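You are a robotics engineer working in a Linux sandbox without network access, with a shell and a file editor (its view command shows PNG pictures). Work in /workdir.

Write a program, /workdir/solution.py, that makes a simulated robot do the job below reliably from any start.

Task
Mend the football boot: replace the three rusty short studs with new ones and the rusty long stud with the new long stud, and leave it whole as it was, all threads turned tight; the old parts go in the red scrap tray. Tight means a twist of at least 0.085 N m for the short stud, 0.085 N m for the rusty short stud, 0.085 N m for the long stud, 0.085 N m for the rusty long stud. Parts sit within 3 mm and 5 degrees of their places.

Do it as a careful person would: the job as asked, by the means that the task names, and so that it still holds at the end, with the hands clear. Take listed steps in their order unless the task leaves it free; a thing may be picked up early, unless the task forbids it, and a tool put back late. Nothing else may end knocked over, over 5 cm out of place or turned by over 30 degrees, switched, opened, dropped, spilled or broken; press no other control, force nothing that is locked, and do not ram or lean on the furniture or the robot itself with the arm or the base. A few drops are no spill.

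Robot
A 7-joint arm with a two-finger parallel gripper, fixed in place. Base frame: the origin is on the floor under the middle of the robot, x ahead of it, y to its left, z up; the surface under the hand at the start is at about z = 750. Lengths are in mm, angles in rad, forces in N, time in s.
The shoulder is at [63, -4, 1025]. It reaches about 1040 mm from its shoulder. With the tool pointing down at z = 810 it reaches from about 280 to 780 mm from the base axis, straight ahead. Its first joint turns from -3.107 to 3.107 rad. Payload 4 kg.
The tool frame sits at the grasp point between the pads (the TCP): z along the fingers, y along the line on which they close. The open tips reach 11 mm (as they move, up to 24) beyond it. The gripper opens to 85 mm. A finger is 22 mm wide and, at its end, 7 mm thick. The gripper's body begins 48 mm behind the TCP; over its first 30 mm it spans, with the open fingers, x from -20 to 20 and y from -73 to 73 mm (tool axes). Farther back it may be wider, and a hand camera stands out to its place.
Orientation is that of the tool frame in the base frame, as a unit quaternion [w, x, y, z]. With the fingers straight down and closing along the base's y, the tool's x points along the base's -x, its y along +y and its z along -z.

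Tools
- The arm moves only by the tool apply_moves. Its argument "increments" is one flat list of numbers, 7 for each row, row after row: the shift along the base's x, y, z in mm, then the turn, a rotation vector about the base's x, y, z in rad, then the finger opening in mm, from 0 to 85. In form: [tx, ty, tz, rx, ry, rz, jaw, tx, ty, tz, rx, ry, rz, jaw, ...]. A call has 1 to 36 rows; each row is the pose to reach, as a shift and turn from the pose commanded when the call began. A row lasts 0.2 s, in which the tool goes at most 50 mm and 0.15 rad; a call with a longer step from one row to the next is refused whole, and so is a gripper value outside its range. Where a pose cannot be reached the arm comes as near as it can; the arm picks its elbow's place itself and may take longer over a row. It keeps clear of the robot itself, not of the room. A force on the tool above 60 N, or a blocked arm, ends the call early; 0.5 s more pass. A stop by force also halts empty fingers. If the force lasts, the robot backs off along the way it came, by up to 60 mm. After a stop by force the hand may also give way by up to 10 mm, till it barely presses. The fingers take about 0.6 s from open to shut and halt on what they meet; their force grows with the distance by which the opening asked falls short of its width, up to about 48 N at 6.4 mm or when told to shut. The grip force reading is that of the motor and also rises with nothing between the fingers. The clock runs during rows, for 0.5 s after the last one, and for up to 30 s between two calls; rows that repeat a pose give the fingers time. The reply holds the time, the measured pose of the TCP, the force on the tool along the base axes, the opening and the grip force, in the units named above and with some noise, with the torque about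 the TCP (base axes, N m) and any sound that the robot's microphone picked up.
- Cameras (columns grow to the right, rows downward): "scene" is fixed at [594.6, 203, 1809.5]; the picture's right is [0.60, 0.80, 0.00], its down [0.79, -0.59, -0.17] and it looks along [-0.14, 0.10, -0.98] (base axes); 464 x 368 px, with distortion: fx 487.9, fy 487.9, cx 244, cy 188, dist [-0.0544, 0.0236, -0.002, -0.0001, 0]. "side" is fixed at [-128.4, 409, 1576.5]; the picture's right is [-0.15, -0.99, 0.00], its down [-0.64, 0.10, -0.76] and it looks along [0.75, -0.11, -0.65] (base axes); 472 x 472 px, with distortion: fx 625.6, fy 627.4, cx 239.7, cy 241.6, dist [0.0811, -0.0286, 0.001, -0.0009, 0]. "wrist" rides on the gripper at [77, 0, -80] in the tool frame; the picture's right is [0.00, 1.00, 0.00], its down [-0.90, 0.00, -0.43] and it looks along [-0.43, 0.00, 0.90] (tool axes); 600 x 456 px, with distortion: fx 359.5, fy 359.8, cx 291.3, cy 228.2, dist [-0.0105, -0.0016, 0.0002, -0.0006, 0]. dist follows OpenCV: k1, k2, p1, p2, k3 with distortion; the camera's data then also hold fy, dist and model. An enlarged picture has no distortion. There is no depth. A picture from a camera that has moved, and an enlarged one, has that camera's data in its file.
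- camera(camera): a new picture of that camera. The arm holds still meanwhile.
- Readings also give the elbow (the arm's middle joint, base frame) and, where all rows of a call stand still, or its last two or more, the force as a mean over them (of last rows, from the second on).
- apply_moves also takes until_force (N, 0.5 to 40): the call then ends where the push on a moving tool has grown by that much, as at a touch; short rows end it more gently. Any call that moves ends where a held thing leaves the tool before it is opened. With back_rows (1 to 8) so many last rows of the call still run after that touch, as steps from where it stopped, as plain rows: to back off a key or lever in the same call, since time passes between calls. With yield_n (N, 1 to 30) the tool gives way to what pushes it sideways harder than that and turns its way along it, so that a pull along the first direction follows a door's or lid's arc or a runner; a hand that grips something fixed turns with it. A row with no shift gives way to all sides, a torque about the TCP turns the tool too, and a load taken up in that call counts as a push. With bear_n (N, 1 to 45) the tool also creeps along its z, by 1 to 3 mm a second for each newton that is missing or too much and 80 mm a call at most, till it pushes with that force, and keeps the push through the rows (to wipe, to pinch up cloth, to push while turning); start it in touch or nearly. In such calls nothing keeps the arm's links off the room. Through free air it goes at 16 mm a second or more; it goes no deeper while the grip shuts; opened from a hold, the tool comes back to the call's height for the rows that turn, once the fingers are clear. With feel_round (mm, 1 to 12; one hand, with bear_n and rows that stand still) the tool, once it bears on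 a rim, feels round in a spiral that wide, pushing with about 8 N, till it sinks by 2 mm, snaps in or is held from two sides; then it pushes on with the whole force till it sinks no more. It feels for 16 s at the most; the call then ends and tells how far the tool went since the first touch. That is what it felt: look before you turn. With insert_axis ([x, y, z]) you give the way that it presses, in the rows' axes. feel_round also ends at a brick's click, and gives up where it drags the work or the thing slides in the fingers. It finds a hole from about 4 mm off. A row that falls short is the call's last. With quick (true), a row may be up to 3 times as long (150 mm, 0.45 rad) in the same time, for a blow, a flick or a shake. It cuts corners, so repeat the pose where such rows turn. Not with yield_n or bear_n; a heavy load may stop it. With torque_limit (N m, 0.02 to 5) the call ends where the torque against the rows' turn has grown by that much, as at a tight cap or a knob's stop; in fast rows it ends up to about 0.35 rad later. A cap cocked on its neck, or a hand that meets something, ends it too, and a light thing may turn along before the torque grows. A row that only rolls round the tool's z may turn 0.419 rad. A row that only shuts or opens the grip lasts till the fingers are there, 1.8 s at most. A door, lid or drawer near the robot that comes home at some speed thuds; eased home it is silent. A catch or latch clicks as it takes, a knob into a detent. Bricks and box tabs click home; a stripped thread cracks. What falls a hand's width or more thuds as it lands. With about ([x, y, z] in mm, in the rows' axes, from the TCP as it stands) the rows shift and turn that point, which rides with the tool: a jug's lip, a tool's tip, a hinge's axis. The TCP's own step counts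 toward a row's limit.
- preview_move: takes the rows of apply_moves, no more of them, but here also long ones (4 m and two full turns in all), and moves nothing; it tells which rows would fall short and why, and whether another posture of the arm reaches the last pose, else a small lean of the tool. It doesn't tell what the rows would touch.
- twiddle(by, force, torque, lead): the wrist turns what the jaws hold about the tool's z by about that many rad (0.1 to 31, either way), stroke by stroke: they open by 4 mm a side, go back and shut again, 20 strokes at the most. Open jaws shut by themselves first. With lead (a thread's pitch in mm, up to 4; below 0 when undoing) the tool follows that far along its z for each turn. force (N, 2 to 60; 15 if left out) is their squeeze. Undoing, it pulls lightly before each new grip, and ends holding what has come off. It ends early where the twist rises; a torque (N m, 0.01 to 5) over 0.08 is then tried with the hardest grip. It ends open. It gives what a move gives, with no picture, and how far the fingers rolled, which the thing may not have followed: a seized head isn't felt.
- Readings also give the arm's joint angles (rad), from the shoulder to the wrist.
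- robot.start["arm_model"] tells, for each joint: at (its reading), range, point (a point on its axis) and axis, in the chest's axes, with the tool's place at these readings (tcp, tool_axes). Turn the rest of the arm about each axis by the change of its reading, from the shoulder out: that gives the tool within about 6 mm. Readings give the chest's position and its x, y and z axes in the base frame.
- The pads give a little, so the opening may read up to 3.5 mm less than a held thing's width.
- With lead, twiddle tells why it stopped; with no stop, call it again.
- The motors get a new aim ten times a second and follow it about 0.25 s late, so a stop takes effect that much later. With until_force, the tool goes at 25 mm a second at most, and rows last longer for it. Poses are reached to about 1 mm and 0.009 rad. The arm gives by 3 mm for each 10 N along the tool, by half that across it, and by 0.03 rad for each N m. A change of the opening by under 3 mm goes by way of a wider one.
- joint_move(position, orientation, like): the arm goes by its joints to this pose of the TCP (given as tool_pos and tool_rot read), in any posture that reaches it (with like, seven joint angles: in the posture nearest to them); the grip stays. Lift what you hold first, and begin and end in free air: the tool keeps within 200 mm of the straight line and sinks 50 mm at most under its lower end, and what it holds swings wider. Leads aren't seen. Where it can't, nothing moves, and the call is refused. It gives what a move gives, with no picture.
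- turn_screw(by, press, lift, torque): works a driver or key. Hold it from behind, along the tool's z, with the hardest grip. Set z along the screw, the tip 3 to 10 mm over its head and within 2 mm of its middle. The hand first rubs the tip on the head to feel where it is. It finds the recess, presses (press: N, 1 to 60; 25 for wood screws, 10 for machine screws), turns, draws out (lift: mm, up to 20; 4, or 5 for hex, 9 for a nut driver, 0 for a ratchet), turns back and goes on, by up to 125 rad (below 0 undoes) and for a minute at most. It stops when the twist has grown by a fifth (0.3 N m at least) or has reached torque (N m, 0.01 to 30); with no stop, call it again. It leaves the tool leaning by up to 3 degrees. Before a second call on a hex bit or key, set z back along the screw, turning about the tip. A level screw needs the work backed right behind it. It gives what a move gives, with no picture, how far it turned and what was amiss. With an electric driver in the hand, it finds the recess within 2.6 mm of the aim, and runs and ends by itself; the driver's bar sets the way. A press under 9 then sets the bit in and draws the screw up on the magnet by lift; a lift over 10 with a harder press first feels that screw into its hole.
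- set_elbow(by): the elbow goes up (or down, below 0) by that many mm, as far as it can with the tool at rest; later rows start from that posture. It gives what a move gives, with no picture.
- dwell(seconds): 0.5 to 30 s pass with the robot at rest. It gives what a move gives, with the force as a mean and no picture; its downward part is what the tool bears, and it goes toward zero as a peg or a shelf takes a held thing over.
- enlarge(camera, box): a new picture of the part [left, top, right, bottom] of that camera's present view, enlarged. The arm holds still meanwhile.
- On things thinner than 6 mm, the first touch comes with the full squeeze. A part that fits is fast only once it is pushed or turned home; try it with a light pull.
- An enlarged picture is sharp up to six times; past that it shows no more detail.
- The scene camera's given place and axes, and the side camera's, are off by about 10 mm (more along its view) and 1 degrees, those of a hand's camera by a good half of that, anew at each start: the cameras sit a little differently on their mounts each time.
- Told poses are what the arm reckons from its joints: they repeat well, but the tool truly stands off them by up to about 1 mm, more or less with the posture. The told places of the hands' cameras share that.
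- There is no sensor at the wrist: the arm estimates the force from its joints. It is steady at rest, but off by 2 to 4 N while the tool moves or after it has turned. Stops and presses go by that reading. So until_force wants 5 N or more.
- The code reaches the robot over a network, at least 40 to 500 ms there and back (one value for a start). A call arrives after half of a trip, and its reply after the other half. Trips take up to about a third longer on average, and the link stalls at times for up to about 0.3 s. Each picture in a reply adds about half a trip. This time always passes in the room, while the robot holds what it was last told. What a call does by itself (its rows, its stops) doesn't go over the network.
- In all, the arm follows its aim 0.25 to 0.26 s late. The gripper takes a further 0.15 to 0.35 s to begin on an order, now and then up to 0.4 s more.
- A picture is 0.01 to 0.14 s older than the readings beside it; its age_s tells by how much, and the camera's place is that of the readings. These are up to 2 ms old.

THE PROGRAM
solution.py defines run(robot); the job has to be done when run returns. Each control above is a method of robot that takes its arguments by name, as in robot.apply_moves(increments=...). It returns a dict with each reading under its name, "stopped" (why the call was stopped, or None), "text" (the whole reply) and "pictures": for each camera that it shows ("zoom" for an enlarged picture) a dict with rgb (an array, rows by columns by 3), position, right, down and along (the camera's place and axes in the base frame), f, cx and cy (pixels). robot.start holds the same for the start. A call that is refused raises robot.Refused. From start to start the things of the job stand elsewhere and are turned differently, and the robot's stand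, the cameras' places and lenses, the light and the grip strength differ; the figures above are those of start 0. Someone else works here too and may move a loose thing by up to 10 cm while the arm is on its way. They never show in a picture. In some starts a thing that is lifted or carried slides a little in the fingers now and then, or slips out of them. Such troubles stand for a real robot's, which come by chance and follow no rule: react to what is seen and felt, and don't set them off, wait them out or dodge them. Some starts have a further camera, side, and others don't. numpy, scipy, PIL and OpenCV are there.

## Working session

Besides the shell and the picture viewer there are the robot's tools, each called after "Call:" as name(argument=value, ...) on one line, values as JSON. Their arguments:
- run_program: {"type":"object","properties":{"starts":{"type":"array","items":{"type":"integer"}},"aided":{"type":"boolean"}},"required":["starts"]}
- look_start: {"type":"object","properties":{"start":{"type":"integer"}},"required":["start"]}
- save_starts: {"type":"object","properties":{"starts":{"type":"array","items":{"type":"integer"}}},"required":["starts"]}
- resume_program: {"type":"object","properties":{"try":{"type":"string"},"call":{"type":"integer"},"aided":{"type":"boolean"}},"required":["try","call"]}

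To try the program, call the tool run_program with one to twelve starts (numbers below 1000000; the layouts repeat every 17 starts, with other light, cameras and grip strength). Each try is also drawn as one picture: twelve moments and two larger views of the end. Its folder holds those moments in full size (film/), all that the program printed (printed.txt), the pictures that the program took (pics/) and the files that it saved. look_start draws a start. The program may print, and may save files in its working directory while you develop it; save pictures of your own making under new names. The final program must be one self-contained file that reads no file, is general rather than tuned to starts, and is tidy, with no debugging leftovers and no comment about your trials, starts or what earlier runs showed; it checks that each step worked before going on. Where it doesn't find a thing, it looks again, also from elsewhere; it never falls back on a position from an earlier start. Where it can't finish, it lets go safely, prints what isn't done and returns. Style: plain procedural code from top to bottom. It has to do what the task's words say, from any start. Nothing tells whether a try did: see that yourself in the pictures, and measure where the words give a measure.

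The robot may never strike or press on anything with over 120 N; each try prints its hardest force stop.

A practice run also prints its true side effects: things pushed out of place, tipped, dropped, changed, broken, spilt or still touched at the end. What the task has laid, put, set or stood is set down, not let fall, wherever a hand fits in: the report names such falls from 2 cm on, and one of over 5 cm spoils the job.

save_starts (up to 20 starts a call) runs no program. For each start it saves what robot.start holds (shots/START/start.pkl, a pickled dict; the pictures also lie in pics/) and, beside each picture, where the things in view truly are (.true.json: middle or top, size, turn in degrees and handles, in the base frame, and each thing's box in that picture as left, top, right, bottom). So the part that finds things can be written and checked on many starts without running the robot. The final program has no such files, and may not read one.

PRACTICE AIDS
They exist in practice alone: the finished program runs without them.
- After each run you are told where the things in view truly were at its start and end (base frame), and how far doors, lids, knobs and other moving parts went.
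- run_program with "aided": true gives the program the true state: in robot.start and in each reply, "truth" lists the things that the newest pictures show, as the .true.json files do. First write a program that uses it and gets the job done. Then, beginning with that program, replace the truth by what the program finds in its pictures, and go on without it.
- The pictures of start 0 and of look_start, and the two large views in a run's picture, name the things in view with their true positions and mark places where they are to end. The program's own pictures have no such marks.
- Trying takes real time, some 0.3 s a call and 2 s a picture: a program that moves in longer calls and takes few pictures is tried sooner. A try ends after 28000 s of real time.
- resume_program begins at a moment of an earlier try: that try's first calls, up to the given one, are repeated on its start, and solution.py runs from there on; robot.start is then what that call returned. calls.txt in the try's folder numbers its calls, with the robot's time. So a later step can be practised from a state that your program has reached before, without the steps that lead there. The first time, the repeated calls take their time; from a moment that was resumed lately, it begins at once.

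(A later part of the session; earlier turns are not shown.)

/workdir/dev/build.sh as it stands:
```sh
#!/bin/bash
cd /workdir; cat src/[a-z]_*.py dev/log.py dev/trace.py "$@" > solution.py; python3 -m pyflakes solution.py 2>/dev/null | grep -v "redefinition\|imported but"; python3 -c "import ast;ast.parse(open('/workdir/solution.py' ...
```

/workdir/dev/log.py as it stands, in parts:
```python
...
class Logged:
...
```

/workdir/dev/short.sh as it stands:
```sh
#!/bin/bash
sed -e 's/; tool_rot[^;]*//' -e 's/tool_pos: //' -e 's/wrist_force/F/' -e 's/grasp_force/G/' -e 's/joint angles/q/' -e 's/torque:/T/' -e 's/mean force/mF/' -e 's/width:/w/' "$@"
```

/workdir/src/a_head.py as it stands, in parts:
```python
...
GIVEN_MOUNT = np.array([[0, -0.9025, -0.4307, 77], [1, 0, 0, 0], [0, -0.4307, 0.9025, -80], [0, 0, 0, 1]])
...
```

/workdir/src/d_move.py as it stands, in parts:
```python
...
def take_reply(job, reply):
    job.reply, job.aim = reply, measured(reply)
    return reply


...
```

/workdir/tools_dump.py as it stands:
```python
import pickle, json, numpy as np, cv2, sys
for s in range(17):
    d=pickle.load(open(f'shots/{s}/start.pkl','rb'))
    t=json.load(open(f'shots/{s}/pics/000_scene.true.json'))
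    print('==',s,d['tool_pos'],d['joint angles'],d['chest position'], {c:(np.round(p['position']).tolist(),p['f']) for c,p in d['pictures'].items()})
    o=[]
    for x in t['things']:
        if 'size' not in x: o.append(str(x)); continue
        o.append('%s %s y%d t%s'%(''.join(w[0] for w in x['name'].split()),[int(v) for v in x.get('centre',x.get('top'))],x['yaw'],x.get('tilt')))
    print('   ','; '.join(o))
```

```bash
cd /workdir && dev/short.sh runs/014_start4/log.txt | awk '/twiddle/{f=1} f' | grep -v "enlarge\|preview" | cut -c1-430 | head -75
```

```text
#95 twiddle {'by': -12.566370614359172, 'force': 30, 'lead': -0.8} | t: 179.2 ; [701.4, -139.3, 941.7] ; F: [-1.6, 0.2, -2.1] ; mF: [-1.51, 0.42, -1.59] ; T [-0.05, -0.29, 0.05] ; w 24.8 ; G: 0.0 ; q: [-0.265, 0.96, -0.183, 0.672, 0.159, 1.517, 1.702] ; fingers rolled: -12.566 ; strokes: 6
#96 twiddle {'by': -12.566370614359172, 'force': 30, 'lead': -0.8} | t: 248.5 ; [701.1, -138.7, 944.1] ; F: [-1.1, -1.3, -1.6] ; mF: [-0.93, -1.47, -1.54] ; T [0.11, -0.24, -0.07] ; w 24.8 ; G: 0.1 ; q: [-0.276, 0.951, -0.22, 0.691, 0.192, 1.504, 1.684] ; fingers rolled: -12.566 ; strokes: 5
#97 twiddle {'by': -12.566370614359172, 'force': 30, 'lead': -0.8} | t: 319.2 ; [701.0, -138.7, 946.3] ; F: [-0.8, -1.2, -1.4] ; mF: [-0.73, -1.16, -1.54] ; T [0.09, -0.25, 0.0] ; w 24.8 ; G: 0.1 ; q: [-0.286, 0.934, -0.237, 0.721, 0.199, 1.478, 1.676] ; fingers rolled: -12.566 ; strokes: 5
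#98 twiddle {'by': -12.566370614359172, 'force': 30, 'lead': -0.8} | t: 339.6 ; [700.9, -138.1, 951.8] ; F: [-0.5, -0.3, 1.5] ; T [0.18, 0.11, 0.0] ; w 16.0 ; G: 55.1 ; q: [-0.351, 0.956, -0.456, 0.702, 0.372, 1.511, 2.833] ; fingers rolled: -4.363 ; strokes: 2 ; stopped: it has come off its thread and is still held
#99 apply_moves {'increments': 4, 'last': [0.99, -1.15, 25.39, 0.0, 0.0, 0.0, 0.0]} | t: 341.1 ; [701.7, -139.3, 977.3] ; F: [-0.2, 0.2, 0.4] ; T [-0.1, 0.06, 0.04] ; w 16.0 ; G: 54.8 ; q: [-0.337, 0.955, -0.454, 0.616, 0.37, 1.593, 2.85]
    >> hold010 [0.42, 0.0, 26.1] -> [0.32, 0.0, 27.83] pitch -0.08 -> -0.08 best 0.45 TRUTH rusty short stud err [-0.1, -1.4, 0.5] yaw -111.0(-81) tilt 3(1)
#101 apply_moves {'increments': 20, 'last': [-137.46, -15.21, 26.63, 0.21, -0.15, -2.37, 0.0]} | t: 346.1 ; [564.7, -154.2, 1003.9] ; F: [0.4, -3.2, -2.2] ; T [0.57, 0.01, 0.16] ; w 16.0 ; G: 54.7 ; q: [-0.293, 0.428, 0.005, 1.463, 0.003, 1.073, 0.681]
#102 apply_moves {'increments': 7, 'last': [-41.24, -4.56, 7.99, 0.12, -0.09, -0.7, 0.0]} | t: 348.1 ; [523.2, -159.4, 1011.7] ; F: [-0.2, -0.6, -0.9] ; T [0.33, -0.17, -0.01] ; w 16.0 ; G: 54.6 ; q: [-0.216, 0.304, 0.157, 1.637, -0.065, 0.976, 0.061]
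    >> plan [571.03, -191.29, 787.83] roll -90.03 pitch 0.0 far [571.03, -191.29, 977.19] gap 12.0 cpu 0.61
#105 apply_moves {'increments': 16, 'last': [47.83, -31.89, -34.51, 0.23, 0.11, -1.59, 0.0]} | t: 353.1 ; [571.1, -191.5, 976.6] ; F: [-2.0, -0.8, 1.6] ; T [-0.03, -0.33, 0.16] ; w 16.0 ; G: 55.2 ; q: [-0.094, 0.641, 0.501, 1.234, -0.298, 1.342, -1.351]
#106 apply_moves {'increments': 7, 'until_force': 15, 'last': [-0.07, 0.21, -153.77, -0.0, -0.0, -0.0, 0.0]} | t: 360.1 ; [571.4, -191.0, 823.2] ; F: [2.0, -0.2, 0.5] ; T [0.03, 0.36, -0.14] ; w 16.0 ; G: 54.7 ; q: [-0.112, 0.808, 0.44, 1.452, -0.384, 0.969, -1.276]
    >> hold011 [0.32, 0.0, 27.83] -> [0.32, 0.0, 27.83] pitch -0.08 -> -0.08 best 0.46 TRUTH rusty short stud err [0.3, -1.3, 0.4] yaw -21.0(10) tilt 2(0)
#108 apply_moves {'increments': 2, 'until_force': 15, 'last': [-0.37, -0.29, -26.37, -0.0, -0.0, -0.0, 0.0]} | t: 362.4 ; [570.7, -190.7, 797.0] ; F: [-0.2, 1.1, -0.3] ; T [-0.08, -0.02, 0.01] ; w 16.0 ; G: 55.1 ; q: [-0.12, 0.846, 0.426, 1.475, -0.401, 0.911, -1.26]
#109 apply_moves {'increments': 2, 'until_force': 15, 'last': [0.33, -0.59, -0.17, -0.0, -0.0, -0.0, 0.0]} | t: 363.4 ; [571.2, -191.7, 797.3] ; F: [-0.8, 0.2, -1.7] ; T [-0.14, -0.09, -0.05] ; w 16.0 ; G: 54.3 ; q: [-0.115, 0.843, 0.428, 1.48, -0.401, 0.899, -1.262]
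#110 apply_moves {'increments': 2, 'until_force': 15, 'last': [-0.17, 0.41, -0.47, 0.01, 0.0, -0.0, 0.0]} | t: 364.5 ; [570.7, -191.3, 796.8] ; F: [0.3, -1.2, 1.3] ; T [0.36, -0.12, 0.01] ; w 16.0 ; G: 54.4 ; q: [-0.12, 0.846, 0.426, 1.473, -0.403, 0.911, -1.26]
#111 apply_moves {'increments': 20, 'until_force': 8, 'last': [0.0, 0.0, -22.0, 0.0, 0.0, 0.0, 0.0]} | t: 367.7 ; [571.2, -191.4, 788.7] ; F: [-0.1, -0.7, -0.7] ; T [0.06, 0.01, -0.02] ; w 16.0 ; G: 54.7 ; q: [-0.122, 0.86, 0.421, 1.477, -0.408, 0.895, -1.257] ; stopped in row 13: the force on the tool changed by as much as was asked; the commanded pose now lies on the row's line, as far along as the tool got
    >> bring short 0.87
#112 apply_moves {'increments': 1, 'last': [0.0, 0.0, 0.0, 0.0, 0.0, 0.0, 28.0]} | t: 369.0 ; [571.3, -191.4, 788.7] ; F: [0.7, 0.4, -1.5] ; mF: [0.52, 0.03, -0.95] ; T [-0.08, 0.05, 0.01] ; w 27.5 ; G: 0.0 ; q: [-0.122, 0.86, 0.421, 1.477, -0.408, 0.895, -1.257]
#113 apply_moves {'increments': 10, 'last': [-0.17, 0.11, 188.49, -0.0, -0.0, -0.0, 28.0]} | t: 371.6 ; [570.3, -191.7, 977.3] ; F: [-0.1, 1.1, -1.7] ; T [-0.16, 0.02, -0.07] ; w 27.5 ; G: 0.1 ; q: [-0.094, 0.639, 0.501, 1.236, -0.298, 1.339, -1.349]
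#114 apply_moves {'increments': 20, 'last': [24.73, 75.43, 18.87, -0.74, -0.41, 1.63, 28.0]} | t: 376.3 ; [595.2, -115.4, 995.9] ; F: [0.9, -0.8, -2.2] ; T [0.41, 0.19, -0.01] ; w 27.5 ; G: 0.0 ; q: [-0.183, 0.246, 0.037, 2.054, -0.073, 0.096, 0.072]
#116 apply_moves {'increments': 5, 'last': [51.14, -12.02, 16.02, 0.11, 0.51, 0.0, 28.0]} | t: 378.4 ; [646.5, -127.6, 1011.3] ; F: [-1.4, 0.5, -2.8] ; T [-0.17, -0.22, -0.05] ; w 27.5 ; G: 0.0 ; q: [-0.176, 0.557, 0.079, 1.236, -0.058, 1.119, 0.038]
    >> identify id012 [702.07, -139.53, 920.51] None [] cpu 1.85
#118 apply_moves {'increments': 6, 'last': [-75.51, -114.93, 34.38, 0.44, 0.29, -0.08, 28.0]} | t: 382.5 ; [570.8, -242.7, 1045.4] ; F: [-1.4, 0.4, -4.3] ; T [0.19, -0.14, 0.01] ; w 27.5 ; G: 0.1 ; q: [-0.599, 0.878, 0.014, 0.569, -0.318, 1.943, 0.19]
#120 apply_moves {'increments': 7, 'last': [-76.15, 127.87, -33.48, -0.45, -0.28, 0.04, 28.0]} | t: 385.0 ; [494.7, -114.4, 1013.1] ; F: [-0.4, -0.8, -2.7] ; T [0.08, -0.1, -0.08] ; w 27.5 ; G: 0.2 ; q: [-0.239, 0.213, 0.026, 1.754, -0.007, 0.946, 0.014]
    >> identify id013 [549.79, -129.4, 773.88] None [] cpu 1.85
#122 apply_moves {'increments': 11, 'last': [-84.05, 257.4, -16.93, 0.04, -0.53, 0.63, 28.0]} | t: 389.9 ; [410.7, 142.4, 995.2] ; F: [0.8, -0.7, -3.6] ; T [0.39, 0.03, 0.11] ; w 27.5 ; G: 0.0 ; q: [0.218, -0.134, -0.143, 2.484, -0.667, 0.045, 0.674]
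#124 apply_moves {'increments': 6, 'last': [132.36, 54.6, 16.72, -0.2, 0.49, 0.0, 28.0]} | t: 392.9 ; [543.3, 196.9, 1012.0] ; F: [-1.1, -0.8, -2.7] ; T [0.13, -0.11, -0.16] ; w 27.5 ; G: 0.0 ; q: [0.089, 0.421, -0.438, 1.504, 0.225, 1.042, -0.183]
    >> identify id014 [595.87, 218.54, 763.77] short False 0.54 -0.01 [593.08, 217.9, 756.12] tilt 0.0 TRUTH short stud err [1.1, -1.1, 0.1] yaw 24.0(55) tilt 0(0) cpu 1.7
    >> plan [588.62, 218.32, 783.66] roll -27.78 pitch 20.0 far [588.62, 218.32, 977.19] gap 12.0 cpu 0.5
#127 apply_moves {'increments': 7, 'last': [45.32, 21.42, -34.81, 0.02, -0.13, -0.48, 28.0]} | t: 397.6 ; [588.2, 218.3, 978.0] ; F: [0.3, -1.6, -3.1] ; T [0.38, 0.0, 0.06] ; w 27.5 ; G: 0.0 ; q: [0.361, 0.49, -0.206, 1.515, 0.393, 0.89, -0.831]
#128 apply_moves {'increments': 7, 'until_force': 15, 'last': [0.42, 0.02, -159.34, 0.0, 0.01, -0.0, 28.0]} | t: 404.8 ; [588.5, 218.6, 818.0] ; F: [1.1, 1.7, 1.2] ; T [-0.36, 0.21, 0.07] ; w 27.5 ; G: 0.1 ; q: [0.45, 0.709, -0.061, 1.712, 0.508, 0.478, -1.009]
#130 apply_moves {'increments': 2, 'until_force': 15, 'last': [0.02, 0.61, -24.34, -0.0, -0.0, -0.01, 28.0]} | t: 406.9 ; [588.6, 218.9, 793.8] ; F: [-0.8, -0.8, 0.0] ; T [0.24, -0.09, -0.14] ; w 27.5 ; G: 0.0 ; q: [0.48, 0.754, -0.021, 1.721, 0.518, 0.426, -1.051]
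#131 apply_moves {'increments': 2, 'until_force': 15, 'last': [-0.08, 0.31, -10.14, -0.0, -0.0, 0.0, 28.0]} | t: 408.2 ; [588.5, 219.0, 784.4] ; F: [0.7, 0.3, -1.1] ; T [0.02, 0.05, 0.0] ; w 27.5 ; G: 0.0 ; q: [0.489, 0.77, -0.007, 1.726, 0.524, 0.401, -1.061]
#132 apply_moves {'increments': 2, 'until_force': 15, 'last': [0.02, 0.21, -0.74, -0.0, -0.0, 0.0, 28.0]} | t: 409.2 ; [588.1, 219.2, 783.3] ; F: [-0.2, -0.4, 0.3] ; T [-0.01, 0.13, 0.04] ; w 27.5 ; G: 0.0 ; q: [0.497, 0.771, 0.0, 1.731, 0.529, 0.394, -1.063]
#133 apply_moves {'increments': 2, 'until_force': 15, 'last': [0.42, 0.01, 0.36, 0.0, 0.0, -0.01, 28.0]} | t: 410.3 ; [588.9, 220.2, 783.5] ; F: [-0.7, -0.7, -0.6] ; T [0.0, -0.16, 0.08] ; w 27.5 ; G: 0.1 ; q: [0.501, 0.773, 0.003, 1.724, 0.525, 0.4, -1.07]
#134 apply_moves {'increments': 1, 'last': [0.0, 0.0, 0.0, 0.0, 0.0, 0.0, 0.0]} | t: 411.5 ; [588.9, 220.1, 783.4] ; F: [-1.0, -0.6, -0.4] ; mF: [-0.62, -0.77, -0.28] ; T [-0.06, -0.18, 0.11] ; w 16.0 ; G: 54.3 ; q: [0.501, 0.773, 0.003, 1.724, 0.525, 0.4, -1.07]
    >> close015 moved [-0.11, 0.84, 0.0] score 0.54 width 16.0 TRUTH short stud err [1.0, -1.3, 0.1] yaw 24.0(54) tilt 3(0)
#135 apply_moves {'increments': 10, 'last': [-0.28, -1.88, 193.69, 0.0, 0.0, -0.0, 0.0]} | t: 414.2 ; [588.8, 217.7, 977.7] ; F: [0.3, -0.3, -0.8] ; T [0.1, -0.29, -0.04] ; w 16.0 ; G: 53.7 ; q: [0.372, 0.492, -0.19, 1.51, 0.384, 0.895, -0.84]
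    >> hold016 [-5.5, 0.0, 27.15] -> [-5.5, 0.0, 27.15] pitch 20.19 -> 20.19 best 0.47 TRUTH short stud err [1.0, -0.8, -0.7] yaw 24.0(54) tilt 3(0)
    >> plan [698.83, -142.21, 945.7] roll 52.56 pitch 20.19 far [698.83, -142.21, 980.7] gap 12.0 cpu 0.06
#138 apply_moves {'increments': 14, 'last': [110.03, -359.91, 3.0, -0.0, -0.0, 0.81, 0.0]} | t: 418.4 ; [698.6, -142.7, 980.3] ; F: [-0.6, 0.6, 0.0] ; T [-0.08, -0.19, 0.0] ; w 16.0 ; G: 54.7 ; q: [-0.613, 0.826, -0.604, 0.998, 0.169, 1.196, 0.878]
#139 apply_moves {'increments': 2, 'until_force': 15, 'last': [0.23, 0.49, 0.4, 0.0, -0.0, -0.0, 0.0]} | t: 419.5 ; [698.5, -142.3, 980.2] ; F: [0.2, -0.3, -0.4] ; T [0.05, -0.03, 0.03] ; w 16.0 ; G: 54.4 ; q: [-0.613, 0.826, -0.604, 1.0, 0.169, 1.194, 0.876]
    >> hold017 [-5.5, 0.0, 27.15] -> [-5.5, 0.0, 27.15] pitch 20.19 -> 20.19 best 0.48 TRUTH short stud err [0.7, -0.7, -0.2] yaw 71.0(100) tilt 3(0)
#141 apply_moves {'increments': 2, 'until_force': 15, 'last': [0.33, 0.09, -25.5, 0.0, -0.0, -0.0, 0.0]} | t: 421.7 ; [699.0, -141.0, 954.9] ; F: [0.2, -0.3, 1.1] ; T [0.06, 0.03, 0.04] ; w 16.0 ; G: 54.5 ; q: [-0.623, 0.841, -0.602, 1.059, 0.169, 1.119, 0.883]
#142 apply_moves {'increments': 2, 'until_force': 15, 'last': [-0.17, -1.21, -0.2, -0.0, 0.0, -0.0, 0.0]} | t: 422.8 ; [698.9, -142.5, 954.7] ; F: [-0.2, 0.9, -0.4] ; T [-0.04, -0.06, -0.15] ; w 16.0 ; G: 54.3 ; q: [-0.625, 0.848, -0.604, 1.047, 0.166, 1.133, 0.888]
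#143 apply_moves {'increments': 20, 'until_force': 8, 'last': [0.0, 0.0, -22.0, 0.0, 0.0, 0.0, 0.0]} | t: 426.6 ; [698.6, -141.6, 944.9] ; F: [-1.0, 0.5, 0.8] ; T [0.11, 0.09, 0.34] ; w 16.0 ; G: 54.8 ; q: [-0.627, 0.855, -0.6, 1.066, 0.166, 1.107, 0.89] ; stopped in row 16: the force on the tool changed by as much as was asked; the commanded pose now lies on the row's line, as far along as the tool got
    >> bring short -0.8
#144 apply_moves {'increments': 13, 'last': [-0.06, 4.04, 0.0, -0.0, -0.0, -1.05, 0.0]} | t: 429.9 ; [698.0, -137.6, 944.9] ; F: [-2.8, 1.4, 2.1] ; mF: [-2.92, 1.43, 2.08] ; T [0.14, 0.05, 0.04] ; w 16.0 ; G: 54.3 ; q: [-0.26, 0.665, -0.119, 1.304, 0.164, 0.834, -0.257]
#145 apply_moves {'increments': 3, 'last': [0.0, 0.0, 2.5, 0.0, 0.0, 0.0, 0.0]} | t: 431.1 ; [698.1, -137.6, 944.9] ; F: [-2.8, 1.3, -0.4] ; mF: [-2.56, 1.25, -0.56] ; T [0.15, -0.05, 0.03] ; w 16.0 ; G: 54.8 ; q: [-0.26, 0.667, -0.119, 1.302, 0.164, 0.838, -0.257]
    >> TROUBLE ('the thread has not taken',)
#146 apply_moves {'increments': 5, 'last': [-0.41, -0.5, 33.3, 0.0, 0.0, 0.0, 0.0]} | t: 433.3 ; [698.7, -137.8, 945.3] ; F: [2.0, 1.3, -1.5] ; mF: [10.76, -0.13, -21.1] ; T [0.07, -0.08, 0.01] ; w 16.0 ; G: 54.8 ; q: [-0.26, 0.686, -0.119, 1.255, 0.152, 0.897, -0.243] ; stops so far: 1 ; stopped in row 5: the arm was blocked; the commanded pose is now the measured one
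    >> plan [698.83, -142.21, 945.7] roll 52.56 pitch 20.19 far [698.83, -142.21, 980.7] gap 12.0 cpu 0.05
#148 apply_moves {'increments': 20, 'last': [0.13, -4.41, 35.4, -0.0, -0.04, 1.04, 0.0]} | t: 435.4 ; [699.5, -139.5, 948.3] ; F: [1.0, 2.3, -3.6] ; T [-0.27, -0.03, -0.02] ; w 16.0 ; G: 54.9 ; q: [-0.333, 0.801, -0.206, 0.995, 0.101, 1.196, 0.08] ; stops so far: 2 ; stopped in row 7: the arm was blocked; the commanded pose is now the measured one
    >> TROUBLE ('the arm stopped on its way: stopped in row 7: the arm was blocked; the commanded pose is now the measured one',)
#149 apply_moves {'increments': 2, 'last': [0.0, 0.0, 0.0, 0.0, 0.0, 0.0, 0.0]} | t: 436.5 ; [699.4, -139.5, 948.3] ; F: [0.7, 0.8, -2.3] ; mF: [0.67, 1.25, -2.58] ; T [-0.1, 0.06, -0.03] ; w 16.0 ; G: 54.8 ; q: [-0.335, 0.801, -0.206, 0.995, 0.099, 1.196, 0.08] ; stops so far: 2
    >> plan [698.83, -142.21, 945.7] roll 52.56 pitch 20.19 far [698.83, -142.21, 980.7] gap 12.0 cpu 0.05
#151 apply_moves {'increments': 20, 'last': [-0.57, -2.71, 32.4, 0.02, -0.19, 0.78, 0.0]} | t: 438.5 ; [700.0, -141.9, 962.2] ; F: [0.5, -0.7, 1.5] ; T [-0.09, 0.02, 0.02] ; w 0.0 ; G: 44.4 ; q: [-0.36, 0.899, -0.248, 0.754, 0.075, 1.445, 0.276] ; stops so far: 3, the hardest at 60 N ; stopped in row 6: the force on the tool passed its limit at 60 N (the readings are from after the stop); the commanded pose is now the measured
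    >> TROUBLE ('the arm stopped on its way: stopped in row 6: the force on the tool passed its limit at 60 N (the readings are from after the stop); the commanded pose is now the measured one',)
#152 apply_moves {'increments': 2, 'last': [0.0, 0.0, 0.0, 0.0, 0.0, 0.0, 0.0]} | t: 439.6 ; [699.1, -141.6, 958.2] ; F: [0.2, -0.8, 1.5] ; mF: [0.03, -0.63, 1.5] ; T [-0.18, 0.03, 0.01] ; w 0.0 ; G: 44.4 ; q: [-0.36, 0.902, -0.248, 0.757, 0.075, 1.443, 0.276] ; stops so far: 3, the hardest at 60 N
    >> plan [698.83, -142.21, 945.7] roll 52.56 pitch 20.19 far [698.83, -142.21, 980.7] gap 12.0 cpu 0.06
#154 apply_moves {'increments': 8, 'last': [-0.27, -0.61, 22.5, 0.01, -0.29, 0.6, 0.0]} | t: 442.0 ; [698.4, -141.6, 978.6] ; F: [0.1, -1.6, -0.8] ; T [0.23, -0.13, 0.08] ; w 0.0 ; G: 44.0 ; q: [-0.562, 0.799, -0.468, 1.007, 0.049, 1.183, 0.939] ; stops so far: 3, the hardest at 60 N
    >> TROUBLE ('the fingers do not hold the stud',)
#155 apply_moves {'increments': 1, 'last': [0.0, 0.0, 0.0, 0.0, 0.0, 0.0, 28.0]} | t: 443.5 ; [698.7, -141.3, 977.8] ; F: [1.1, -1.1, -0.5] ; mF: [0.67, -1.43, -0.58] ; T [0.2, 0.02, 0.16] ; w 28.0 ; G: 0.1 ; q: [-0.562, 0.799, -0.468, 1.009, 0.049, 1.182, 0.939] ; stops so far: 3, the hardest at 60 N
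#156 apply_moves {'increments': 2, 'last': [0.0, 0.0, 0.0, 0.0, 0.0, 0.0, 28.0]} | t: 444.5 ; [698.7, -141.4, 977.9] ; F: [0.8, -1.1, -0.9] ; mF: [0.96, -1.17, -0.7] ; T [0.22, -0.03, 0.14] ; w 28.0 ; G: 0.0 ; q: [-0.562, 0.799, -0.468, 1.009, 0.049, 1.182, 0.939] ; stops so far: 3, the hardest at 60 N
#157 apply_moves {'increments': 11, 'last': [-52.36, 13.98, 34.02, -0.03, 0.12, -0.91, 28.0]} | t: 447.4 ; [646.2, -128.1, 1012.9] ; F: [2.2, -0.6, -1.3] ; T [-0.13, 0.29, 0.07] ; w 28.0 ; G: 0.1 ; q: [-0.29, 0.565, -0.131, 1.222, 0.086, 1.133, -0.054] ; stops so far: 3, the hardest at 60 N
#159 apply_moves {'increments': 6, 'last': [-51.17, 11.83, -16.73, -0.11, -0.51, 0.0, 28.0]} | t: 449.6 ; [594.5, -116.0, 995.7] ; F: [2.2, -0.6, 0.1] ; T [-0.01, 0.31, 0.22] ; w 28.0 ; G: 0.0 ; q: [-0.274, 0.248, -0.066, 2.058, 0.152, 0.086, -0.145] ; stops so far: 3, the hardest at 60 N
    >> identify id018 [702.07, -139.53, 920.51] short False 0.64 -0.01 [702.01, -139.05, 918.82] tilt 0.0 TRUTH short stud err [1.0, -1.0, 0.8] yaw 33.0(63) tilt 0(0) cpu 0.29
    >> plan [702.01, -139.05, 945.27] roll 75.35 pitch 0.0 far [702.01, -139.05, 980.27] gap 12.0 cpu 0.01
#162 apply_moves {'increments': 17, 'last': [107.51, -23.05, -15.43, -0.35, 0.73, 1.25, 28.0]} | t: 454.4 ; [702.9, -138.6, 980.2] ; F: [-0.3, 0.2, 0.4] ; T [-0.32, -0.22, -0.01] ; w 28.0 ; G: 0.0 ; q: [-0.319, 0.983, -0.449, 0.545, 0.374, 1.653, 1.197] ; stops so far: 3, the hardest at 60 N
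#163 apply_moves {'increments': 2, 'until_force': 15, 'last': [-0.89, -0.45, 0.07, 0.0, 0.0, -0.0, 28.0]} | t: 455.4 ; [701.9, -139.7, 980.6] ; F: [1.9, -0.4, -0.3] ; T [-0.03, 0.11, 0.05] ; w 28.0 ; G: 0.0 ; q: [-0.321, 0.99, -0.45, 0.531, 0.37, 1.665, 1.203] ; stops so far: 3, the hardest at 60 N
#165 apply_moves {'increments': 2, 'until_force': 15, 'last': [0.33, 0.51, -25.33, -0.0, -0.0, -0.0, 28.0]} | t: 457.6 ; [701.9, -138.5, 954.3] ; F: [-1.1, -0.7, 0.4] ; T [0.37, 0.12, 0.02] ; w 28.0 ; G: 0.0 ; q: [-0.33, 0.99, -0.443, 0.618, 0.372, 1.587, 1.173] ; stops so far: 3, the hardest at 60 N
#166 apply_moves {'increments': 2, 'until_force': 15, 'last': [0.33, -0.69, 0.97, 0.0, -0.0, 0.01, 28.0]} | t: 458.7 ; [702.3, -139.2, 955.5] ; F: [-0.2, -0.2, -0.8] ; T [0.0, -0.14, -0.02] ; w 28.0 ; G: 0.0 ; q: [-0.337, 0.984, -0.449, 0.625, 0.37, 1.578, 1.183] ; stops so far: 3, the hardest at 60 N
#167 apply_moves {'increments': 2, 'until_force': 15, 'last': [-0.07, 0.01, -10.23, -0.0, 0.0, -0.0, 28.0]} | t: 459.9 ; [702.1, -139.4, 945.6] ; F: [-0.7, 0.6, 1.9] ; T [-0.16, 0.0, 0.06] ; w 28.0 ; G: 0.0 ; q: [-0.342, 0.986, -0.449, 0.654, 0.368, 1.548, 1.178] ; stops so far: 3, the hardest at 60 N
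#168 apply_moves {'increments': 2, 'until_force': 15, 'last': [0.13, 0.21, -0.33, -0.0, 0.0, -0.0, 28.0]} | t: 461.0 ; [702.6, -139.2, 945.3] ; F: [0.3, -0.9, -0.5] ; T [0.07, 0.06, 0.08] ; w 28.0 ; G: 0.0 ; q: [-0.333, 0.993, -0.442, 0.641, 0.372, 1.56, 1.171] ; stops so far: 3, the hardest at 60 N
#169 apply_moves {'increments': 1, 'last': [0.0, 0.0, 0.0, 0.0, 0.0, 0.0, 0.0]} | t: 462.2 ; [701.6, -138.7, 945.3] ; F: [-2.4, -0.4, 0.1] ; mF: [-1.23, -0.73, -0.12] ; T [0.14, 0.13, 0.05] ; w 16.0 ; G: 55.1 ; q: [-0.333, 0.993, -0.442, 0.641, 0.372, 1.562, 1.171] ; stops so far: 3, the hardest at 60 N
```

```bash
cd /workdir && dev/short.sh runs/014_start4/log.txt | tail -12 | cut -c1-700; ls runs/014_start4 runs/014_start4/film; grep -n "def twiddle" -A30 tools_dump.py | head -50
```

```text
#168 apply_moves {'increments': 2, 'until_force': 15, 'last': [0.13, 0.21, -0.33, -0.0, 0.0, -0.0, 28.0]} | t: 461.0 ; [702.6, -139.2, 945.3] ; F: [0.3, -0.9, -0.5] ; T [0.07, 0.06, 0.08] ; w 28.0 ; G: 0.0 ; q: [-0.333, 0.993, -0.442, 0.641, 0.372, 1.56, 1.171] ; stops so far: 3, the hardest at 60 N
#169 apply_moves {'increments': 1, 'last': [0.0, 0.0, 0.0, 0.0, 0.0, 0.0, 0.0]} | t: 462.2 ; [701.6, -138.7, 945.3] ; F: [-2.4, -0.4, 0.1] ; mF: [-1.23, -0.73, -0.12] ; T [0.14, 0.13, 0.05] ; w 16.0 ; G: 55.1 ; q: [-0.333, 0.993, -0.442, 0.641, 0.372, 1.562, 1.171] ; stops so far: 3, the hardest at 60 N
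    >> close019 moved [0.23, -0.14, 0.0] score 0.72 width 16.0 TRUTH short stud err [1.2, -1.2, 0.8] yaw 33.0(63) tilt 0(0)
#170 twiddle {'by': 12.566370614359172, 'force': 30, 'lead': 0.8, 'torque': 0.2} | t: 511.2 ; [701.9, -138.1, 944.3] ; F: [0.5, 0.0, 0.9] ; mF: [0.53, -0.01, 0.99] ; T [-0.31, 0.01, -0.06] ; w 24.8 ; G: 0.1 ; q: [-0.145, 0.953, 0.251, 0.672, -0.215, 1.536, -1.742] ; stops so far: 3, the hardest at 60 N ; fingers rolled: 12.566 ; strokes: 5
#171 twiddle {'by': 12.566370614359172, 'force': 30, 'lead': 0.8, 'torque': 0.2} | t: 570.5 ; [701.2, -138.9, 943.6] ; F: [1.8, 1.6, 1.0] ; mF: [1.89, 1.81, 1.39] ; T [-0.19, 0.27, -0.12] ; w 24.8 ; G: 0.1 ; q: [-0.126, 0.946, 0.312, 0.698, -0.267, 1.518, -1.717] ; stops so far: 3, the hardest at 60 N ; fingers rolled: 12.566 ; strokes: 5
#172 twiddle {'by': 12.566370614359172, 'force': 30, 'lead': 0.8, 'torque': 0.2} | t: 629.8 ; [702.2, -138.2, 953.5] ; F: [0.9, 0.0, -1.2] ; mF: [0.53, -0.19, 0.18] ; T [0.04, -0.2, -0.11] ; w 0.0 ; G: 44.2 ; q: [-0.237, 0.955, -0.04, 0.634, 0.007, 1.555, 0.267] ; stops so far: 3, the hardest at 60 N ; fingers rolled: 10.472 ; strokes: 4 ; stopped: the grip shut on nothing
#173 twiddle {'by': 12.566370614359172, 'force': 30, 'lead': 0.8, 'torque': 0.2} | t: 631.9 ; [702.2, -138.2, 953.5] ; F: [0.7, -0.4, -2.4] ; mF: [0.53, -0.1, -2.06] ; T [0.09, -0.18, -0.11] ; w 0.0 ; G: 44.1 ; q: [-0.237, 0.955, -0.04, 0.634, 0.007, 1.555, 0.267] ; stops so far: 3, the hardest at 60 N ; fingers rolled: 0.0 ; strokes: 0 ; stopped: the jaws are shut, and hold nothing
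#174 twiddle {'by': 12.566370614359172, 'force': 30, 'lead': 0.8, 'torque': 0.2} | t: 634.1 ; [702.2, -138.2, 953.5] ; F: [0.1, -0.5, -2.2] ; mF: [0.14, -0.3, -2.2] ; T [0.12, -0.28, -0.14] ; w 0.0 ; G: 44.3 ; q: [-0.237, 0.955, -0.04, 0.634, 0.007, 1.555, 0.267] ; stops so far: 3, the hardest at 60 N ; fingers rolled: 0.0 ; strokes: 0 ; stopped: the jaws are shut, and hold nothing
#175 twiddle {'by': 12.566370614359172, 'force': 30, 'lead': 0.8, 'torque': 0.2} | t: 636.2 ; [702.2, -138.2, 953.5] ; F: [0.5, -0.5, -1.4] ; mF: [0.15, -0.54, -1.67] ; T [0.08, -0.21, -0.14] ; w 0.0 ; G: 44.2 ; q: [-0.237, 0.955, -0.04, 0.634, 0.007, 1.555, 0.267] ; stops so far: 3, the hardest at 60 N ; fingers rolled: 0.0 ; strokes: 0 ; stopped: the jaws are shut, and hold nothing
    >> TROUBLE ('the stud turns without end',)
#176 apply_moves {'increments': 1, 'last': [0.0, 0.0, 0.0, 0.0, 0.0, 0.0, 28.0]} | t: 637.5 ; [702.2, -138.2, 953.4] ; F: [0.7, 0.5, -0.9] ; mF: [0.61, -0.06, -1.41] ; T [-0.06, -0.16, 0.01] ; w 28.0 ; G: 0.1 ; q: [-0.237, 0.955, -0.04, 0.634, 0.007, 1.555, 0.267] ; stops so far: 3, the hardest at 60 N
#177 apply_moves {'increments': 4, 'last': [-0.19, -0.85, 26.77, -0.0, 0.0, 0.0, 28.0]} | t: 638.9 ; [701.6, -138.8, 980.5] ; F: [1.0, -0.5, -0.8] ; mF: [0.72, -0.55, -0.83] ; T [-0.01, -0.01, -0.19] ; w 28.0 ; G: 0.1 ; q: [-0.237, 0.955, -0.038, 0.548, 0.005, 1.641, 0.269] ; stops so far: 3, the hardest at 60 N
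runs/014_start4:
calls.txt
close009.pkl
close015.pkl
close019.pkl
film
film.png
hold010.pkl
hold011.pkl
hold016.pkl
hold017.pkl
id002.pkl
id003.pkl
id004.pkl
id005.pkl
id006.pkl
id007.pkl
id008.pkl
id012.pkl
id013.pkl
id014.pkl
id018.pkl
log.txt
map001.pkl
pics
printed.txt
solution.py

runs/014_start4/film:
00_0s.png
01_13s.png
02_26s.png
03_45s.png
04_74s.png
05_93s.png
06_103s.png
07_248s.png
08_360s.png
09_427s.png
10_511s.png
11_639s.png
```

```bash
cd /workdir && cat > dev/x3.py <<'E'


def run(robot):
    job=new_job_light(robot)
    for i in range(7):
        r=take_reply(job,job.robot.twiddle(by=2.6,force=30,lead=0.8,torque=0.2))
        s=job.robot.enlarge(camera='wrist',box=[230,220,390,342])
        if 'stopped:' in r['text']: break
def new_job_light(robot):
    robot=Logged(robot); _last['f']=robot.f
    job=SimpleNamespace(robot=robot,jaw=28,mount=GIVEN_MOUNT); take_reply(job,robot.start); return job
E
dev/build.sh dev/x3.py; tail -12 runs/014_start4/calls.txt
```

```text
166 458.7 s apply_moves
167 459.9 s apply_moves
168 461.0 s apply_moves
169 462.2 s apply_moves
170 511.2 s twiddle
171 570.5 s twiddle
172 629.8 s twiddle
173 631.9 s twiddle
174 634.1 s twiddle
175 636.2 s twiddle
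176 637.5 s apply_moves
177 638.9 s apply_moves
```

Call:
resume_program(try="014_start4", call=171, aided=true)

```text
start 4: the program ran to its end; ended at 670 s after 10 calls; force stops 1, the hardest at 60 N; side effects: none; picture: runs/015_start4/film.png
truly, at the start (base frame, mm): short stud middle [592.0, 219.0, 761.0], turned 24.0 degrees; short stud middle [665.0, 164.0, 775.0], turned -94.0 degrees; short stud middle [649.0, -86.0, 918.0], turned 0.0 degrees; short stud middle [692.0, 124.0, 775.0], turned -94.0 degrees; long stud middle [724.0, 159.0, 778.0], turned -94.0 degrees; long stud middle [699.0, 44.0, 922.0], turned 0.0 degrees; rusty short stud middle [655.0, -138.0, 918.0], turned 0.0 degrees; rusty short stud middle [701.0, -138.0, 918.0], turned 0.0 degrees; rusty short stud middle [707.0, -86.0, 918.0], turned 0.0 degrees; rusty long stud middle [656.0, 44.0, 922.0], turned 0.0 degrees; scrap tray top [580.0, -180.0, 754.0], turned 70.0 degrees; water mister trigger middle [685.0, 233.0, 915.0], turned to -0.0 degrees (shut 0.0, open 22.0)
truly, at the end (base frame, mm): short stud middle [701.0, -138.0, 918.0], turned 71.0 degrees; short stud middle [665.0, 164.0, 775.0], turned -94.0 degrees; short stud middle [649.0, -86.0, 918.0], turned 0.0 degrees; short stud middle [692.0, 124.0, 775.0], turned -94.0 degrees; long stud middle [724.0, 159.0, 778.0], turned -94.0 degrees; long stud middle [699.0, 44.0, 922.0], turned 0.0 degrees; rusty short stud middle [655.0, -138.0, 918.0], turned 0.0 degrees; rusty short stud middle [571.0, -190.0, 765.0], turned -21.0 degrees; rusty short stud middle [707.0, -86.0, 918.0], turned 0.0 degrees; rusty long stud middle [656.0, 44.0, 922.0], turned 0.0 degrees; scrap tray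 top [580.0, -180.0, 754.0], turned 70.0 degrees; conditioner bottle pump middle [790.0, -169.0, 897.0], slid to -0.0 (shut 0.0, open 11.0); conditioner bottle middle [788.0, -168.0, 813.0], turned 110.0 degrees; lid middle [846.0, -203.0, 921.0], turned 78.0 degrees; lid middle [787.0, -81.0, 811.0], turned 90.0 degrees; lid middle [789.0, -41.0, 811.0], turned 90.0 degrees
truly, parts that move: water mister trigger turns from 0 (shut) to 22 (open) degrees: -0 at the start, -0 to -0 on the way, -0 at the end; conditioner bottle pump slides from 0 (shut) to 11 (open) mm: -0 at the start, -0 to -0 on the way, -0 at the end; amber soap bottle pump slides from 0 (shut) to 11 (open) mm: -0 at the start, -0 to -0 on the way, -0 at the end; acetone dish pump slides from 0 (shut) to 6 (open) mm: -0 at the start, -0 to -0 on the way, -0 at the end; white foam cleaner bottle pump slides from 0 (shut) to 11 (open) mm: -0 at the start, -0 to -0 on the way, -0 at the end
```

```bash
cd /workdir; dev/short.sh runs/015_start4/log.txt | grep twiddle | cut -c1-500; ls runs/015_start4/pics; cat dev/mont.py; python3 - <<'E'
import cv2,glob,numpy as np
fs=sorted(glob.glob('/workdir/runs/015_start4/pics/*zoom*.png'))[-6:]
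ims=[cv2.resize(cv2.imread(f),(450,342)) for f in fs]
while len(ims)<6: ims.append(ims[0]*0)
cv2.imwrite('/workdir/my/m.png',np.vstack([np.hstack(ims[:3]),np.hstack(ims[3:])]))
E
```

```text
#1 twiddle {'by': 2.6, 'force': 30, 'lead': 0.8, 'torque': 0.2} | t: 587.4 ; [701.8, -138.7, 943.2] ; F: [0.5, 1.3, 0.6] ; mF: [0.71, 1.15, 0.75] ; T [-0.48, 0.02, -0.03] ; w 24.8 ; G: 0.1 ; q: [-0.098, 0.946, 0.4, 0.712, -0.339, 1.517, -2.176] ; stops so far: 3, the hardest at 60 N ; fingers rolled: 2.601 ; strokes: 2
#3 twiddle {'by': 2.6, 'force': 30, 'lead': 0.8, 'torque': 0.2} | t: 604.0 ; [701.3, -139.0, 942.7] ; F: [1.0, 1.7, 3.3] ; mF: [0.76, 1.75, 2.4] ; T [-0.58, 0.29, -0.2] ; w 24.8 ; G: 0.1 ; q: [-0.073, 0.955, 0.487, 0.716, -0.41, 1.527, -2.634] ; stops so far: 3, the hardest at 60 N ; fingers rolled: 2.601 ; strokes: 2
#5 twiddle {'by': 2.6, 'force': 30, 'lead': 0.8, 'torque': 0.2} | t: 628.2 ; [701.6, -138.6, 941.8] ; F: [0.9, 0.8, 0.9] ; mF: [0.64, 0.82, 1.42] ; T [-0.3, 0.2, 0.03] ; w 24.8 ; G: 0.2 ; q: [-0.098, 0.941, 0.396, 0.726, -0.337, 1.501, -2.121] ; stops so far: 3, the hardest at 60 N ; fingers rolled: 2.601 ; strokes: 3
#7 twiddle {'by': 2.6, 'force': 30, 'lead': 0.8, 'torque': 0.2} | t: 645.1 ; [700.4, -138.3, 941.5] ; F: [1.1, 2.0, 3.6] ; mF: [1.5, 1.27, 2.62] ; T [-0.49, 0.35, 0.11] ; w 24.8 ; G: 0.1 ; q: [-0.072, 0.948, 0.482, 0.731, -0.407, 1.513, -2.58] ; stops so far: 3, the hardest at 60 N ; fingers rolled: 2.601 ; strokes: 2
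#9 twiddle {'by': 2.6, 'force': 30, 'lead': 0.8, 'torque': 0.2} | t: 669.5 ; [701.2, -139.0, 941.2] ; F: [-0.7, 0.1, -0.9] ; mF: [-0.2, 0.04, -0.86] ; T [-0.15, -0.15, -0.11] ; w 24.8 ; G: 0.0 ; q: [-0.162, 0.942, 0.209, 0.702, -0.194, 1.504, -1.122] ; stops so far: 3, the hardest at 60 N ; fingers rolled: 1.239 ; strokes: 3 ; stopped: the twist at the wrist rose to the torque asked for
201_zoom.json
201_zoom.png
204_zoom.json
204_zoom.png
206_zoom.json
206_zoom.png
209_zoom.json
209_zoom.png
211_zoom.json
211_zoom.png
import sys, cv2, numpy as np, pickle, os
def load(f):
    if f.endswith('.pkl'):
        r=pickle.load(open(f,'rb')); p=r['pictures'] if 'pictures' in r else {'x':r}; p=list(p.values())[0]; return p['rgb'][:,:,::-1].copy()
    return cv2.imread(f)
def mont(out,ims,names,cols=3,w=600,h=456):
    rows=(len(ims)+cols-1)//cols
    W=np.zeros((rows*h,cols*w,3),np.uint8)
    for i,(im,n) in enumerate(zip(ims,names)):
        k=min(w/im.shape[1],h/im.shape[0]); im=cv2.resize(im,None,fx=k,fy=k,interpolation=cv2.INTER_AREA if k<1 else cv2.INTER_CUBIC)[:h,:w].copy()
        cv2.putText(im,n,(4,16),0,0.55,(0,255,255),1)
        W[i//cols*h:i//cols*h+im.shape[0],i%cols*w:i%cols*w+im.shape[1]]=im
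    cv2.imwrite(out,W)
if __name__=='__main__':
    out=sys.argv[1]; cols=int(sys.argv[2]); w=int(sys.argv[3]); fs=sys.argv[4:]
    ims=[load(f) for f in fs]
    print([im.shape for im in ims][:4])
    mont(out,ims,[os.path.basename(f) for f in fs],cols,w,int(w*ims[0].shape[0]/ims[0].shape[1]))
```

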